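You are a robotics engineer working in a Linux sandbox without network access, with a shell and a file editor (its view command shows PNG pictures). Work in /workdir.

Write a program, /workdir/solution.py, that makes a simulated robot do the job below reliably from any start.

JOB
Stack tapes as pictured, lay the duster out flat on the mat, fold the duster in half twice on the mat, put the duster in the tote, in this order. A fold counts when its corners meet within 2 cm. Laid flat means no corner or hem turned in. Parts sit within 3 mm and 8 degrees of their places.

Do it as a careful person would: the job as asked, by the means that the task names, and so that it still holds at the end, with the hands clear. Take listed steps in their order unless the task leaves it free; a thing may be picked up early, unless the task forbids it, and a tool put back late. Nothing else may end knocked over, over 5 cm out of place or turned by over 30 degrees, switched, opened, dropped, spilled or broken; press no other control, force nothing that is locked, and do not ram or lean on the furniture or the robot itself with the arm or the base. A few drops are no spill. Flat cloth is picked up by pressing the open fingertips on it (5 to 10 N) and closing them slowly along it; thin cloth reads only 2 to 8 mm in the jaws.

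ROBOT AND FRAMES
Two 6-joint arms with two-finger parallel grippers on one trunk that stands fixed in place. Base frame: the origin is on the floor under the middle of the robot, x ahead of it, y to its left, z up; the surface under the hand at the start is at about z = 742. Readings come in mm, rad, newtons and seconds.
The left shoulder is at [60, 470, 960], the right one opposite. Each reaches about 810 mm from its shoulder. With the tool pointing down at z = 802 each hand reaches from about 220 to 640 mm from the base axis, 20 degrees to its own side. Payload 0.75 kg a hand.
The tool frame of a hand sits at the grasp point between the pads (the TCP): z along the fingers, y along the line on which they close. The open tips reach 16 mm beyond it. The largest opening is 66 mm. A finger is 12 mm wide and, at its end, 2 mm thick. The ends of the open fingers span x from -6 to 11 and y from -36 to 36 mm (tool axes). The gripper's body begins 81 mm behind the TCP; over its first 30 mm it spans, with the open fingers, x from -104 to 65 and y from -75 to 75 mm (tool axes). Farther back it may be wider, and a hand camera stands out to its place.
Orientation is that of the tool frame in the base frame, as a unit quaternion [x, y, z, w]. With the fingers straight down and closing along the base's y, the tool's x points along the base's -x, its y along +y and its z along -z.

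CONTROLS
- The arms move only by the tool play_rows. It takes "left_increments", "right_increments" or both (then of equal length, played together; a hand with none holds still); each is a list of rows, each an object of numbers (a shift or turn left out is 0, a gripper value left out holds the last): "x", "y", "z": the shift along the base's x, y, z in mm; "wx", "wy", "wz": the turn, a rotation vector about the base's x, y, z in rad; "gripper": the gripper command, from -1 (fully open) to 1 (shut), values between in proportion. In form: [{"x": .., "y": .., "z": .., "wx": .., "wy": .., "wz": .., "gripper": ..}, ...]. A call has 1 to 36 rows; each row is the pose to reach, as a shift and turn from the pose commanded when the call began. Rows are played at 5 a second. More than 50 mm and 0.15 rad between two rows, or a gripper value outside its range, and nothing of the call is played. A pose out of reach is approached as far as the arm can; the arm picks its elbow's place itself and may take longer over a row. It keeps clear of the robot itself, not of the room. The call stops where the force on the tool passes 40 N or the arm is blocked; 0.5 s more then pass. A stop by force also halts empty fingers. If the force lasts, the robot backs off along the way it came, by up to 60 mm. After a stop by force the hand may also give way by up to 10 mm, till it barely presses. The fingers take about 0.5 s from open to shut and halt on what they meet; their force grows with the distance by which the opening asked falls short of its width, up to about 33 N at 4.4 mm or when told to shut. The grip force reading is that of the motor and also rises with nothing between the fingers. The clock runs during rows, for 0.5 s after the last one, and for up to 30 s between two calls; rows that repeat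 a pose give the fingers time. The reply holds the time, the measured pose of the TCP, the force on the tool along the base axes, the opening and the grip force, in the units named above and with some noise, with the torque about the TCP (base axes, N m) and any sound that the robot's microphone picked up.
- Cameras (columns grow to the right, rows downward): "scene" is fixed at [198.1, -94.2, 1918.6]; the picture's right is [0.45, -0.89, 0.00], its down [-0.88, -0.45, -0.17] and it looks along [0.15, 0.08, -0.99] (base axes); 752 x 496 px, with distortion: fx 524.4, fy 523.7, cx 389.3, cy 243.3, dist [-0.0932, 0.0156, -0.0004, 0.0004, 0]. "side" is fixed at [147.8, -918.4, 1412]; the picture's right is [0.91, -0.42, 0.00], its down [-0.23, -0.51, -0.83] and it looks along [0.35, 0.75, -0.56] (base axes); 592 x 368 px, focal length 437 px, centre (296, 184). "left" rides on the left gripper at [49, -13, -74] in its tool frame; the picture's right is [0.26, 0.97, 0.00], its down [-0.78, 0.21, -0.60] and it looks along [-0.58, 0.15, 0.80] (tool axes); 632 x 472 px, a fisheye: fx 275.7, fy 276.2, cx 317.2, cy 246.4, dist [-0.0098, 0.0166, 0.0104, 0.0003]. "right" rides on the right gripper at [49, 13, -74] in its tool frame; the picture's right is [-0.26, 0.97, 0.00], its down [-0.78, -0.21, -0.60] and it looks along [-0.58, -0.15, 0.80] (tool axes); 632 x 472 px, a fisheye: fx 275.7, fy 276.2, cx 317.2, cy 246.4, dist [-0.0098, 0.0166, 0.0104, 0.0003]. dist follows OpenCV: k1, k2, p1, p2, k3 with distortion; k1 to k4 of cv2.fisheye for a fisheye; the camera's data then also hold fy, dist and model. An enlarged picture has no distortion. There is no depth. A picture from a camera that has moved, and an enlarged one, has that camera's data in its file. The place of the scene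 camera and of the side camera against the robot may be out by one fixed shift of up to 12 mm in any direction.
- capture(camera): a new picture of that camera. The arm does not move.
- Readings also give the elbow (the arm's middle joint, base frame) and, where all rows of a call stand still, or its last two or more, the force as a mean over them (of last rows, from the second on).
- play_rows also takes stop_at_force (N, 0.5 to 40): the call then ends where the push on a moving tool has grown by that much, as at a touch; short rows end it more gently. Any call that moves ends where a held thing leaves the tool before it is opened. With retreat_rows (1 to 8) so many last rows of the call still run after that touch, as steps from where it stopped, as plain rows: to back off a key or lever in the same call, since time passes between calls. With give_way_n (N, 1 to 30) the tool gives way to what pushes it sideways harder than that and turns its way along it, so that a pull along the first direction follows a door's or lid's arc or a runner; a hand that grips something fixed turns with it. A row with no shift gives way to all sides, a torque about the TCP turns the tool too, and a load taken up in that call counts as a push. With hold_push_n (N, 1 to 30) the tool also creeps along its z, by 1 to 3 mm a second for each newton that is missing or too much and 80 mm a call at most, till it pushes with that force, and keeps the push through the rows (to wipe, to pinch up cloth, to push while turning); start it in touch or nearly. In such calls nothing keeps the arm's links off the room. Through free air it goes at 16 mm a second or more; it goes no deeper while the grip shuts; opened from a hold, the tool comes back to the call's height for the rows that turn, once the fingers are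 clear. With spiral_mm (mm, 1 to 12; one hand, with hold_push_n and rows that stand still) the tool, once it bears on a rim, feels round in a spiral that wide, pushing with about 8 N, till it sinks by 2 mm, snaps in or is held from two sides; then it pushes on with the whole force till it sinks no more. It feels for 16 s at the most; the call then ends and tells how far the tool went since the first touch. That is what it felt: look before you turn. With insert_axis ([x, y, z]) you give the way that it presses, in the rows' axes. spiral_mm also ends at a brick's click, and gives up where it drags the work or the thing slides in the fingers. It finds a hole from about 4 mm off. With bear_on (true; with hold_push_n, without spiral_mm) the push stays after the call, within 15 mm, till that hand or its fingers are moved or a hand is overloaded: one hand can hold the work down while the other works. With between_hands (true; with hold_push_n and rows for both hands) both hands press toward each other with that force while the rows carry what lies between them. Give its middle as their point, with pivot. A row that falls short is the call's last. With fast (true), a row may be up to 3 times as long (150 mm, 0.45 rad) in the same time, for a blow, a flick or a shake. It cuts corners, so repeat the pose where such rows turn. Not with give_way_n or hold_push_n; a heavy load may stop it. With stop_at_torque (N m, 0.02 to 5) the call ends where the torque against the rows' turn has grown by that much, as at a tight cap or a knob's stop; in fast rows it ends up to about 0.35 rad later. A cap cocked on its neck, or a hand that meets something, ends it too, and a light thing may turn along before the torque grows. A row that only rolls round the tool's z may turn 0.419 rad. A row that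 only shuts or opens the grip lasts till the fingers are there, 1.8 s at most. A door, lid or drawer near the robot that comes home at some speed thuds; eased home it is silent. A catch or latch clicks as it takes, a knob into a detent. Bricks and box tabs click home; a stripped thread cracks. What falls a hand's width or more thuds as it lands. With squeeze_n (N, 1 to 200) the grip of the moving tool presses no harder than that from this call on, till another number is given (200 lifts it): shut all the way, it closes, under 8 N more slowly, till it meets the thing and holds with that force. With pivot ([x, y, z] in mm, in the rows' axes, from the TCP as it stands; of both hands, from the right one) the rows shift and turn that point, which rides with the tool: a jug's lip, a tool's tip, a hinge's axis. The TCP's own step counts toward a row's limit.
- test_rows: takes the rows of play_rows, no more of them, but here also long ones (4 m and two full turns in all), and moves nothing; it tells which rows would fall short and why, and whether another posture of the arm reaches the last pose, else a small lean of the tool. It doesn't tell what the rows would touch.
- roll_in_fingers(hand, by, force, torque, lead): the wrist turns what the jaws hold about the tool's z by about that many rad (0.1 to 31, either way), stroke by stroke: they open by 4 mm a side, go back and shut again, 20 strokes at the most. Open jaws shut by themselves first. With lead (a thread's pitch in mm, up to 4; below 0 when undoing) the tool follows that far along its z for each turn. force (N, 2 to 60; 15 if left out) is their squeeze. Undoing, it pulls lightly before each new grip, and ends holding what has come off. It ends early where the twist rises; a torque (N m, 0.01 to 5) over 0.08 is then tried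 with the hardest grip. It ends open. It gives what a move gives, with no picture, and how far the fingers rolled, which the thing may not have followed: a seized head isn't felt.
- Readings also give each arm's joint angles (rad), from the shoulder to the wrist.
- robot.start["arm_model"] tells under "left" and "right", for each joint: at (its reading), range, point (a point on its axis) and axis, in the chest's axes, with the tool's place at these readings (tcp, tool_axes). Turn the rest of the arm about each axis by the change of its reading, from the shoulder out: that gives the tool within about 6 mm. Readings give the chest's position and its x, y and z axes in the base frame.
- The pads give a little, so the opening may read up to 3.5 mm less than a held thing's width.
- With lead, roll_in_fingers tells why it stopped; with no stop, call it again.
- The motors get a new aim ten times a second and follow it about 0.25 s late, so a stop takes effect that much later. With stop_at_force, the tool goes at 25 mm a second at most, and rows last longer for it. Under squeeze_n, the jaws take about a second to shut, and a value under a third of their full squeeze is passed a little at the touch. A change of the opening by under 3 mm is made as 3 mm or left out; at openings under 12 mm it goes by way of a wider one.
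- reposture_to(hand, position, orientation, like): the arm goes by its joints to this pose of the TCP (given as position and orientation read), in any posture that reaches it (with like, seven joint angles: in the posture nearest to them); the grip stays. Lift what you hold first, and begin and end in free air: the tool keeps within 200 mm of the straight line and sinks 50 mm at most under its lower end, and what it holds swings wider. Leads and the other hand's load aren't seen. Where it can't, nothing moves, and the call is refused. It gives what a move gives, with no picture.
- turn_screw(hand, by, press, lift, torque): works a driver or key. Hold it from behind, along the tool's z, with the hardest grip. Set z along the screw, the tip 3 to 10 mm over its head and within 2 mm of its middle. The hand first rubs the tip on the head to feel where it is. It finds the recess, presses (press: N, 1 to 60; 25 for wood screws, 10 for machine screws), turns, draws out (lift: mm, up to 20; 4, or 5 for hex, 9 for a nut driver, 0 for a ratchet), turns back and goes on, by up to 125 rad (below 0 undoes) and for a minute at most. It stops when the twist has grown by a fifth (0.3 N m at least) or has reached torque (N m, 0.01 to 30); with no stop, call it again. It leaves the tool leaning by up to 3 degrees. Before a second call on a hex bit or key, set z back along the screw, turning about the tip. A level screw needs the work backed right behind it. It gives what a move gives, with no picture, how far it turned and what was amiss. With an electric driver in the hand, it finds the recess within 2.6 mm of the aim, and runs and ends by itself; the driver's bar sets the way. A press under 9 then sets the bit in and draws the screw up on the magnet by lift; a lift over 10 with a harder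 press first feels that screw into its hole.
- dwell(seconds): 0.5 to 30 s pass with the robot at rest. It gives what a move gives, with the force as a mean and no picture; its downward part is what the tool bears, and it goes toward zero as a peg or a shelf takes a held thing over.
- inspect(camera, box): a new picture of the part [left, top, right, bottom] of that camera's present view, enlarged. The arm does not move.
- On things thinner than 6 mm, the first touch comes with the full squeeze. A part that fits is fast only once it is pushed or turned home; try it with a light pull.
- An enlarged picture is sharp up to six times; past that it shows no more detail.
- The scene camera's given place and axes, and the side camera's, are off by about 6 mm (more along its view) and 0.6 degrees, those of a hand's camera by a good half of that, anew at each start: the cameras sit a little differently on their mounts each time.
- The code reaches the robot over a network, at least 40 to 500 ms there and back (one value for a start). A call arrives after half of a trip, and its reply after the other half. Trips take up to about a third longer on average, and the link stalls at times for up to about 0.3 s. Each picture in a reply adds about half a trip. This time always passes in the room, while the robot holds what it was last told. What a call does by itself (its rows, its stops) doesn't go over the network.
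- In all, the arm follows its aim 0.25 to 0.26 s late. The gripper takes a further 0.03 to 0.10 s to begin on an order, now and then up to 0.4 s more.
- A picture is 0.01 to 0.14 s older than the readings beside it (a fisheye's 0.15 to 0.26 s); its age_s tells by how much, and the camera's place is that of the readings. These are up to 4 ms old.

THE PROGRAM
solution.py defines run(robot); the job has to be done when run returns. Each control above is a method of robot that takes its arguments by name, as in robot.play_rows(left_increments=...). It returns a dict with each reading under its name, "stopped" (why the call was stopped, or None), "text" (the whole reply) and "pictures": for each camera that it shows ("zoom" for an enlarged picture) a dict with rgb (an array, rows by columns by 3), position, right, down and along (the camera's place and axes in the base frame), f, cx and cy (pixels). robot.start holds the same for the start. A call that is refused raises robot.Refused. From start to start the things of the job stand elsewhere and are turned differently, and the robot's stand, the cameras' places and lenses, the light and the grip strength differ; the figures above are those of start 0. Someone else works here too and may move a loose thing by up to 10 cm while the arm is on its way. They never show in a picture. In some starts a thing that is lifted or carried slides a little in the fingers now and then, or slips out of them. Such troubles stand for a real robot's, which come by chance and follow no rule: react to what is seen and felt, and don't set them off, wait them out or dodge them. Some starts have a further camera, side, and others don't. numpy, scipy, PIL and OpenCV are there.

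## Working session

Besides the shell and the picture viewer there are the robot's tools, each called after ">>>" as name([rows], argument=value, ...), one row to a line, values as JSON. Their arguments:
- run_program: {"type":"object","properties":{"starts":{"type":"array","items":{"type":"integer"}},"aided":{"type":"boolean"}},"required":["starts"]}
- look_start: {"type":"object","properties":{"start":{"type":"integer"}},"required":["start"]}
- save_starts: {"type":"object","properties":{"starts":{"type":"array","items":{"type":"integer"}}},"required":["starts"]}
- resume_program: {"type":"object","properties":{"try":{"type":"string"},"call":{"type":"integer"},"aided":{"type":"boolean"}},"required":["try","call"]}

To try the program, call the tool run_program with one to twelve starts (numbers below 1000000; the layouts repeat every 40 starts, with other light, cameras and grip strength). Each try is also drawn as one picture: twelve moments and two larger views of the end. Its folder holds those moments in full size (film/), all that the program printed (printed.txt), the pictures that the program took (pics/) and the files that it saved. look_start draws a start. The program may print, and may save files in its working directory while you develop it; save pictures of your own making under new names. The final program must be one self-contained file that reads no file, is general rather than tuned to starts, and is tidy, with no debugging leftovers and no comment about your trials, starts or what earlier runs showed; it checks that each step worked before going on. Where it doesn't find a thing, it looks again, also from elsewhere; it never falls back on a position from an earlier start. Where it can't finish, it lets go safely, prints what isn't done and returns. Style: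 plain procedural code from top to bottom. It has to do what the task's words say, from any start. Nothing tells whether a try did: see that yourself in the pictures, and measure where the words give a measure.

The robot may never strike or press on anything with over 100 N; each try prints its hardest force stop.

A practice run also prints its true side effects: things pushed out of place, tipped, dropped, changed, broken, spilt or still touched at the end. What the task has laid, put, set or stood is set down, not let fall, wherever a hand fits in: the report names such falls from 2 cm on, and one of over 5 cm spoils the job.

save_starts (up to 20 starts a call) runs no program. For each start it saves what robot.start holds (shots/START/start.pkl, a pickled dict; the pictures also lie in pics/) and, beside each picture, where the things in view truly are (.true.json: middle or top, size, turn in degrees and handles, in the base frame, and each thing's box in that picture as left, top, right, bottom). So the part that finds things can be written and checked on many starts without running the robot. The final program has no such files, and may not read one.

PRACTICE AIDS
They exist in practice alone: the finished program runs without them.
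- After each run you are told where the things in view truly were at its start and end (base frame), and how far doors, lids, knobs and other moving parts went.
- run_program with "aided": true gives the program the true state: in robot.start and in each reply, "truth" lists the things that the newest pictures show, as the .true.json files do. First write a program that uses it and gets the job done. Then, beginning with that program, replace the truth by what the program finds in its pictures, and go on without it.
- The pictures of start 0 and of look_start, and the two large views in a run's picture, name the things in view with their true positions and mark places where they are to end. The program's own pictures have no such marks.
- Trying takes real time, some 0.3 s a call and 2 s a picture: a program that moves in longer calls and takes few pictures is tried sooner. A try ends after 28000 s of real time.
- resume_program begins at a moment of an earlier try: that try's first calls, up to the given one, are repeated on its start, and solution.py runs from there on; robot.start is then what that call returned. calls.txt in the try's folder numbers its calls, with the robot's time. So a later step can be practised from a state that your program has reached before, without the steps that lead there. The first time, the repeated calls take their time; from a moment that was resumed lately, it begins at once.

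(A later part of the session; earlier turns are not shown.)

>>> run_program(starts=[0,1,2,3,4,5,6,7,8,10,12,17], aided=true)

```text
start 0: the program ran to its end; ended at 724 s after 397 calls; force stops 0; side effects: none; picture: runs/044_start0/film.png
truly, at the start (base frame, mm): black tape roll middle [372.0, 129.0, 749.0], turned 34.0 degrees; red tape roll middle [277.0, 145.0, 749.0], turned 92.0 degrees; green tape roll middle [330.0, 399.0, 749.0], turned 91.0 degrees; yellow tape roll middle [356.0, 279.0, 749.0], turned -162.0 degrees; duster middle [538.0, 201.0, 758.0], its own corners [[592.0, 240.0, 741.0], [631.0, 174.0, 754.0], [463.0, 193.0, 741.0], [465.0, 296.0, 741.0]], 26% lying open; mat top [418.0, -118.0, 742.0], turned -90.0 degrees; tote top [463.0, -453.0, 744.0], turned -90.0 degrees
truly, at the end (base frame, mm): black tape roll middle [301.0, -454.0, 753.0], turned -43.0 degrees; red tape roll middle [302.0, -454.0, 772.0], turned 24.0 degrees; green tape roll middle [303.0, -452.0, 791.0], turned -19.0 degrees; yellow tape roll middle [303.0, -454.0, 810.0], turned 105.0 degrees; duster middle [368.0, -108.0, 750.0], its own corners [[309.0, 74.0, 741.0], [512.0, -75.0, 743.0], [374.0, -261.0, 743.0], [399.0, -153.0, 749.0]], 47% lying open; mat top [418.0, -118.0, 742.0], turned -90.0 degrees; tote top [463.0, -453.0, 744.0], turned -90.0 degrees; tote middle [418.0, -453.0, 782.0], turned -90.0 degrees
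EXC Unfinished('the duster could not be laid flat') (1447, 'lay_flat')

start 1: the program ran to its end; ended at 693 s after 367 calls; force stops 1, the hardest at 40 N; side effects: none; picture: runs/044_start1/film.png
truly, at the start (base frame, mm): black tape roll middle [525.0, 412.0, 749.0], turned 58.0 degrees; red tape roll middle [343.0, 210.0, 749.0], turned 155.0 degrees; green tape roll middle [319.0, 369.0, 749.0], turned -18.0 degrees; yellow tape roll middle [419.0, 346.0, 749.0], turned -157.0 degrees; duster middle [616.0, 268.0, 756.0], its own corners [[679.0, 279.0, 741.0], [691.0, 197.0, 753.0], [553.0, 296.0, 741.0], [586.0, 368.0, 741.0]], 26% lying open; mat top [468.0, -68.0, 742.0], turned -90.0 degrees; tote top [513.0, -403.0, 744.0], turned -90.0 degrees; tote middle [468.0, -403.0, 782.0], turned -90.0 degrees
truly, at the end (base frame, mm): black tape roll middle [351.0, -402.0, 753.0], turned -41.0 degrees; red tape roll middle [351.0, -404.0, 772.0], turned 91.0 degrees; green tape roll middle [353.0, -404.0, 791.0], turned -102.0 degrees; yellow tape roll middle [352.0, -404.0, 810.0], turned 116.0 degrees; duster middle [378.0, -43.0, 752.0], its own corners [[547.0, -16.0, 743.0], [314.0, -218.0, 743.0], [466.0, -92.0, 760.0], [343.0, 157.0, 749.0]], 52% lying open; mat top [468.0, -68.0, 742.0], turned -90.0 degrees; tote top [513.0, -403.0, 744.0], turned -90.0 degrees; tote middle [468.0, -403.0, 782.0], turned -90.0 degrees; wire hank middle [345.0, -881.0, 753.0], turned 90.0 degrees
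EXC Unfinished('the duster could not be laid flat') (1447, 'lay_flat')

start 2: the program ran to its end; ended at 786 s after 382 calls; force stops 3, the hardest at 40 N; side effects: none; picture: runs/044_start2/film.png
truly, at the start (base frame, mm): black tape roll middle [446.0, 163.0, 749.0], turned -5.0 degrees; red tape roll middle [398.0, 360.0, 749.0], turned 92.0 degrees; green tape roll middle [351.0, 205.0, 749.0], turned -76.0 degrees; yellow tape roll middle [299.0, 311.0, 749.0], turned -169.0 degrees; duster middle [623.0, 318.0, 759.0], its own corners [[687.0, 338.0, 741.0], [683.0, 247.0, 748.0], [525.0, 345.0, 743.0], [560.0, 402.0, 744.0]], 22% lying open; mat top [468.0, -68.0, 742.0], turned -90.0 degrees; tote top [513.0, -403.0, 744.0], turned -90.0 degrees
truly, at the end (base frame, mm): black tape roll middle [352.0, -403.0, 753.0], turned -80.0 degrees; red tape roll middle [353.0, -403.0, 772.0], turned 4.0 degrees; green tape roll middle [352.0, -403.0, 791.0], turned -140.0 degrees; yellow tape roll middle [352.0, -404.0, 810.0], turned 119.0 degrees; duster middle [387.0, 142.0, 750.0], its own corners [[399.0, 365.0, 764.0], [467.0, 86.0, 754.0], [398.0, -67.0, 743.0], [389.0, 119.0, 743.0]], 44% lying open; mat top [468.0, -68.0, 742.0], turned -90.0 degrees; tote top [513.0, -403.0, 744.0], turned -90.0 degrees; tote middle [468.0, -403.0, 782.0], turned -90.0 degrees; wire hank middle [345.0, -881.0, 753.0], turned 90.0 degrees; wire hank middle [433.0, -924.0, 753.0], turned 90.0 degrees
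EXC Unfinished('the duster could not be laid flat') (1447, 'lay_flat')

start 3: the program ran to its end; ended at 680 s after 377 calls; force stops 6, the hardest at 48 N; side effects: none; picture: runs/044_start3/film.png
truly, at the start (base frame, mm): black tape roll middle [424.0, 278.0, 749.0], turned 124.0 degrees; red tape roll middle [339.0, 471.0, 749.0], turned -166.0 degrees; green tape roll middle [475.0, 504.0, 749.0], turned 110.0 degrees; yellow tape roll middle [316.0, 306.0, 749.0], turned 169.0 degrees; duster middle [578.0, 340.0, 758.0], its own corners [[629.0, 381.0, 741.0], [667.0, 300.0, 755.0], [513.0, 340.0, 741.0], [504.0, 439.0, 741.0]], 25% lying open; mat top [468.0, 32.0, 742.0], turned -90.0 degrees; tote top [513.0, -303.0, 744.0], turned -90.0 degrees; tote middle [468.0, -303.0, 782.0], turned -90.0 degrees
truly, at the end (base frame, mm): black tape roll middle [351.0, -304.0, 753.0], turned 62.0 degrees; red tape roll middle [352.0, -304.0, 772.0], turned 104.0 degrees; green tape roll middle [351.0, -304.0, 791.0], turned 16.0 degrees; yellow tape roll middle [353.0, -303.0, 810.0], turned 112.0 degrees; duster middle [470.0, 30.0, 743.0], its own corners [[628.0, -114.0, 751.0], [325.0, -122.0, 752.0], [312.0, 184.0, 752.0], [621.0, 189.0, 743.0]], 99% lying open; mat top [468.0, 32.0, 742.0], turned -90.0 degrees; tote top [513.0, -303.0, 744.0], turned -90.0 degrees; tote middle [468.0, -303.0, 782.0], turned -90.0 degrees; tote leaflet middle [820.0, 127.0, 873.0], turned -101.0 degrees
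EXC Unfinished('the duster could not be laid flat') (1447, 'lay_flat')

start 4: the program ran to its end; ended at 815 s after 367 calls; force stops 3, the hardest at 46 N; side effects: none; picture: runs/044_start4/film.png
truly, at the start (base frame, mm): black tape roll middle [325.0, 465.0, 749.0], turned 93.0 degrees; red tape roll middle [407.0, 250.0, 749.0], turned -122.0 degrees; green tape roll middle [400.0, 371.0, 749.0], turned 99.0 degrees; yellow tape roll middle [307.0, 199.0, 751.0], turned -35.0 degrees; duster middle [594.0, 307.0, 758.0], its own corners [[643.0, 342.0, 741.0], [678.0, 278.0, 762.0], [496.0, 234.0, 741.0], [503.0, 389.0, 741.0]], 26% lying open; mat top [468.0, -18.0, 742.0], turned -90.0 degrees; tote top [513.0, -353.0, 744.0], turned -90.0 degrees; tote middle [468.0, -353.0, 782.0], turned -90.0 degrees
truly, at the end (base frame, mm): black tape roll middle [351.0, -352.0, 753.0], turned 1.0 degrees; red tape roll middle [352.0, -353.0, 772.0], turned 173.0 degrees; green tape roll middle [353.0, -352.0, 791.0], turned 15.0 degrees; yellow tape roll middle [353.0, -353.0, 810.0], turned -82.0 degrees; duster middle [415.0, 124.0, 752.0], its own corners [[412.0, 351.0, 751.0], [403.0, 77.0, 744.0], [422.0, -75.0, 747.0], [421.0, 118.0, 743.0]], 31% lying open; mat top [468.0, -18.0, 742.0], turned -90.0 degrees; tote top [513.0, -353.0, 744.0], turned -90.0 degrees; wire hank middle [345.0, -831.0, 753.0], turned 90.0 degrees; tote middle [468.0, -353.0, 782.0], turned -90.0 degrees; wire hank middle [433.0, -874.0, 753.0], turned 90.0 degrees; wire hank middle [332.0, -918.0, 753.0], turned 90.0 degrees
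EXC Unfinished('the duster could not be laid flat') (1447, 'lay_flat')

start 5: the program ran to its end; ended at 695 s after 380 calls; force stops 2, the hardest at 44 N; side effects: none; picture: runs/044_start5/film.png
truly, at the start (base frame, mm): black tape roll middle [407.0, 257.0, 749.0], turned 99.0 degrees; red tape roll middle [361.0, 141.0, 751.0], turned -82.0 degrees; green tape roll middle [315.0, 262.0, 749.0], turned -79.0 degrees; yellow tape roll middle [422.0, 347.0, 749.0], turned 127.0 degrees; duster middle [575.0, 336.0, 757.0], its own corners [[634.0, 350.0, 741.0], [635.0, 268.0, 762.0], [492.0, 344.0, 742.0], [531.0, 434.0, 741.0]], 26% lying open; mat top [468.0, -68.0, 742.0], turned -90.0 degrees; tote top [513.0, -403.0, 744.0], turned -90.0 degrees
truly, at the end (base frame, mm): black tape roll middle [353.0, -404.0, 753.0], turned 28.0 degrees; red tape roll middle [352.0, -402.0, 772.0], turned -140.0 degrees; green tape roll middle [353.0, -403.0, 791.0], turned -149.0 degrees; yellow tape roll middle [353.0, -404.0, 810.0], turned 125.0 degrees; duster middle [415.0, 143.0, 750.0], its own corners [[402.0, 357.0, 761.0], [471.0, 150.0, 741.0], [325.0, -57.0, 756.0], [410.0, 147.0, 741.0]], 39% lying open; mat top [468.0, -68.0, 742.0], turned -90.0 degrees; tote top [513.0, -403.0, 744.0], turned -90.0 degrees; tote middle [468.0, -403.0, 782.0], turned -90.0 degrees; wire hank middle [345.0, -881.0, 753.0], turned 90.0 degrees
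EXC Unfinished('the duster could not be laid flat') (1447, 'lay_flat')

start 6: the program ran to its end; ended at 569 s after 334 calls; force stops 2, the hardest at 58 N; side effects: none; picture: runs/044_start6/film.png
truly, at the start (base frame, mm): black tape roll middle [409.0, 356.0, 749.0], turned 82.0 degrees; red tape roll middle [339.0, 245.0, 751.0], turned 151.0 degrees; green tape roll middle [347.0, 522.0, 749.0], turned -6.0 degrees; yellow tape roll middle [300.0, 395.0, 749.0], turned 81.0 degrees; duster middle [617.0, 348.0, 757.0], its own corners [[662.0, 391.0, 741.0], [704.0, 312.0, 755.0], [519.0, 322.0, 741.0], [591.0, 463.0, 741.0]], 26% lying open; mat top [468.0, 32.0, 742.0], turned -90.0 degrees; tote top [513.0, -303.0, 744.0], turned -90.0 degrees; tote middle [468.0, -303.0, 782.0], turned -90.0 degrees
truly, at the end (base frame, mm): black tape roll middle [352.0, -302.0, 753.0], turned 11.0 degrees; red tape roll middle [352.0, -303.0, 772.0], turned 103.0 degrees; green tape roll middle [353.0, -302.0, 791.0], turned -103.0 degrees; yellow tape roll middle [352.0, -304.0, 810.0], turned 9.0 degrees; duster middle [492.0, -266.0, 761.0], its own corners [[478.0, -292.0, 786.0], [528.0, -208.0, 755.0], [505.0, -133.0, 743.0], [469.0, -141.0, 743.0]], 23% lying open; mat top [468.0, 32.0, 742.0], turned -90.0 degrees; tote top [513.0, -303.0, 744.0], turned -90.0 degrees; wire hank middle [345.0, -781.0, 753.0], turned 90.0 degrees; wire hank middle [331.0, -868.0, 753.0], turned 90.0 degrees; tote middle [468.0, -303.0, 782.0], turned -90.0 degrees; wire hank middle [438.0, -923.0, 753.0], turned 90.0 degrees; wire hank middle [336.0, -960.0, 753.0], turned 90.0 degrees

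start 7: the program ran to its end; ended at 737 s after 398 calls; force stops 4, the hardest at 42 N; side effects: none; picture: runs/044_start7/film.png
truly, at the start (base frame, mm): black tape roll middle [424.0, 220.0, 749.0], turned -175.0 degrees; red tape roll middle [304.0, 242.0, 749.0], turned -93.0 degrees; green tape roll middle [349.0, 482.0, 749.0], turned -36.0 degrees; yellow tape roll middle [389.0, 306.0, 749.0], turned 105.0 degrees; duster middle [586.0, 324.0, 757.0], its own corners [[641.0, 347.0, 741.0], [661.0, 268.0, 751.0], [502.0, 335.0, 741.0], [563.0, 446.0, 741.0]], 27% lying open; mat top [468.0, -18.0, 742.0], turned -90.0 degrees; tote top [513.0, -353.0, 744.0], turned -90.0 degrees; tote middle [468.0, -353.0, 782.0], turned -90.0 degrees
truly, at the end (base frame, mm): black tape roll middle [352.0, -354.0, 753.0], turned 122.0 degrees; red tape roll middle [353.0, -352.0, 772.0], turned -145.0 degrees; green tape roll middle [353.0, -353.0, 791.0], turned -135.0 degrees; yellow tape roll middle [353.0, -353.0, 810.0], turned 36.0 degrees; duster middle [398.0, 153.0, 755.0], its own corners [[367.0, 150.0, 743.0], [402.0, -42.0, 743.0], [369.0, 170.0, 743.0], [415.0, 353.0, 743.0]], 45% lying open; mat top [468.0, -18.0, 742.0], turned -90.0 degrees; tote top [513.0, -353.0, 744.0], turned -90.0 degrees; wire hank middle [345.0, -831.0, 753.0], turned 90.0 degrees; tote middle [468.0, -353.0, 782.0], turned -90.0 degrees; wire hank middle [433.0, -874.0, 753.0], turned 90.0 degrees; wire hank middle [331.0, -918.0, 753.0], turned 90.0 degrees
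EXC Unfinished('the duster could not be laid flat') (1447, 'lay_flat')

start 8: the program ran to its end; ended at 871 s after 383 calls; force stops 2, the hardest at 54 N; side effects: none; picture: runs/044_start8/film.png
truly, at the start (base frame, mm): black tape roll middle [396.0, 115.0, 749.0], turned -11.0 degrees; red tape roll middle [309.0, 249.0, 749.0], turned 6.0 degrees; green tape roll middle [380.0, 397.0, 749.0], turned 81.0 degrees; yellow tape roll middle [308.0, 141.0, 749.0], turned -86.0 degrees; duster middle [532.0, 192.0, 757.0], its own corners [[586.0, 217.0, 741.0], [600.0, 140.0, 767.0], [443.0, 171.0, 742.0], [454.0, 286.0, 742.0]], 25% lying open; mat top [418.0, -118.0, 742.0], turned -90.0 degrees; tote top [463.0, -453.0, 744.0], turned -90.0 degrees; tote middle [418.0, -453.0, 782.0], turned -90.0 degrees
truly, at the end (base frame, mm): black tape roll middle [302.0, -454.0, 753.0], turned -47.0 degrees; red tape roll middle [303.0, -453.0, 772.0], turned -74.0 degrees; green tape roll middle [303.0, -453.0, 791.0], turned -27.0 degrees; yellow tape roll middle [302.0, -454.0, 810.0], turned -160.0 degrees; duster middle [353.0, 123.0, 750.0], its own corners [[389.0, -80.0, 743.0], [323.0, 125.0, 742.0], [370.0, 345.0, 759.0], [410.0, 100.0, 752.0]], 41% lying open; mat top [418.0, -118.0, 742.0], turned -90.0 degrees; tote top [463.0, -453.0, 744.0], turned -90.0 degrees; tote middle [418.0, -453.0, 782.0], turned -90.0 degrees; wire hank middle [295.0, -931.0, 753.0], turned 90.0 degrees
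EXC Unfinished('the duster could not be laid flat') (1447, 'lay_flat')

start 10: the program ran to its end; ended at 697 s after 360 calls; force stops 5, the hardest at 50 N; side effects: none; picture: runs/044_start10/film.png
truly, at the start (base frame, mm): black tape roll middle [398.0, 278.0, 749.0], turned 87.0 degrees; red tape roll middle [309.0, 293.0, 749.0], turned -79.0 degrees; green tape roll middle [431.0, 434.0, 749.0], turned -51.0 degrees; yellow tape roll middle [304.0, 426.0, 749.0], turned 30.0 degrees; duster middle [642.0, 344.0, 761.0], its own corners [[677.0, 403.0, 741.0], [728.0, 325.0, 747.0], [552.0, 318.0, 741.0], [603.0, 365.0, 741.0]], 20% lying open; mat top [468.0, -18.0, 742.0], turned -90.0 degrees; tote top [513.0, -353.0, 744.0], turned -90.0 degrees; tote middle [468.0, -353.0, 782.0], turned -90.0 degrees
truly, at the end (base frame, mm): black tape roll middle [354.0, -352.0, 753.0], turned 20.0 degrees; red tape roll middle [353.0, -353.0, 772.0], turned -141.0 degrees; green tape roll middle [354.0, -353.0, 791.0], turned -142.0 degrees; yellow tape roll middle [353.0, -353.0, 810.0], turned -54.0 degrees; duster middle [395.0, 115.0, 754.0], its own corners [[385.0, -94.0, 750.0], [405.0, 110.0, 743.0], [415.0, 337.0, 760.0], [418.0, 107.0, 743.0]], 34% lying open; mat top [468.0, -18.0, 742.0], turned -90.0 degrees; tote top [513.0, -353.0, 744.0], turned -90.0 degrees; wire hank middle [345.0, -831.0, 753.0], turned 90.0 degrees; tote middle [468.0, -353.0, 782.0], turned -90.0 degrees; wire hank middle [433.0, -874.0, 753.0], turned 90.0 degrees; wire hank middle [331.0, -918.0, 753.0], turned 90.0 degrees
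EXC Unfinished('the duster could not be laid flat') (1447, 'lay_flat')

start 12: the program ran to its end; ended at 866 s after 400 calls; force stops 5, the hardest at 49 N; side effects: none; picture: runs/044_start12/film.png
truly, at the start (base frame, mm): black tape roll middle [418.0, 158.0, 749.0], turned -95.0 degrees; red tape roll middle [323.0, 193.0, 749.0], turned -99.0 degrees; green tape roll middle [319.0, 372.0, 749.0], turned 30.0 degrees; yellow tape roll middle [323.0, 277.0, 749.0], turned 84.0 degrees; duster middle [598.0, 289.0, 758.0], its own corners [[658.0, 317.0, 741.0], [683.0, 238.0, 753.0], [511.0, 287.0, 744.0], [510.0, 387.0, 741.0]], 28% lying open; mat top [468.0, -68.0, 742.0], turned -90.0 degrees; tote top [513.0, -403.0, 744.0], turned -90.0 degrees
truly, at the end (base frame, mm): black tape roll middle [351.0, -403.0, 753.0], turned -157.0 degrees; red tape roll middle [352.0, -403.0, 772.0], turned -158.0 degrees; green tape roll middle [353.0, -404.0, 791.0], turned -55.0 degrees; yellow tape roll middle [353.0, -403.0, 810.0], turned 16.0 degrees; duster middle [359.0, -24.0, 749.0], its own corners [[287.0, -225.0, 755.0], [430.0, -15.0, 743.0], [325.0, 194.0, 741.0], [496.0, -40.0, 743.0]], 53% lying open; mat top [468.0, -68.0, 742.0], turned -90.0 degrees; tote top [513.0, -403.0, 744.0], turned -90.0 degrees; tote middle [468.0, -403.0, 782.0], turned -90.0 degrees
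EXC Unfinished('the duster could not be laid flat') (1447, 'lay_flat')

start 17: the program ran to its end; ended at 732 s after 438 calls; force stops 0; side effects: none; picture: runs/044_start17/film.png
truly, at the start (base frame, mm): black tape roll middle [471.0, 353.0, 749.0], turned 94.0 degrees; red tape roll middle [318.0, 240.0, 751.0], turned -121.0 degrees; green tape roll middle [433.0, 460.0, 749.0], turned 2.0 degrees; yellow tape roll middle [361.0, 374.0, 749.0], turned 111.0 degrees; duster middle [675.0, 379.0, 758.0], its own corners [[727.0, 413.0, 741.0], [758.0, 337.0, 754.0], [592.0, 381.0, 741.0], [600.0, 481.0, 741.0]], 25% lying open; mat top [518.0, 82.0, 742.0], turned -90.0 degrees; tote top [563.0, -253.0, 744.0], turned -90.0 degrees; tote middle [518.0, -253.0, 782.0], turned -90.0 degrees
truly, at the end (base frame, mm): black tape roll middle [400.0, -253.0, 753.0], turned 50.0 degrees; red tape roll middle [402.0, -254.0, 772.0], turned -160.0 degrees; green tape roll middle [403.0, -253.0, 791.0], turned -72.0 degrees; yellow tape roll middle [402.0, -254.0, 810.0], turned 48.0 degrees; duster middle [322.0, 161.0, 746.0], its own corners [[279.0, 4.0, 684.0], [446.0, 171.0, 743.0], [343.0, 337.0, 742.0], [383.0, 202.0, 743.0]], 33% lying open; mat top [518.0, 82.0, 742.0], turned -90.0 degrees; tote top [562.0, -253.0, 744.0], turned -90.0 degrees; wire hank middle [395.0, -731.0, 753.0], turned 90.0 degrees; tote middle [517.0, -253.0, 782.0], turned -90.0 degrees; wire hank middle [382.0, -818.0, 753.0], turned 90.0 degrees; wire hank middle [483.0, -774.0, 753.0], turned 90.0 degrees; wire hank middle [488.0, -873.0, 753.0], turned 90.0 degrees; wire hank middle [386.0, -910.0, 753.0], turned 90.0 degrees
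EXC Unfinished('the duster could not be laid flat') (1447, 'lay_flat')
```

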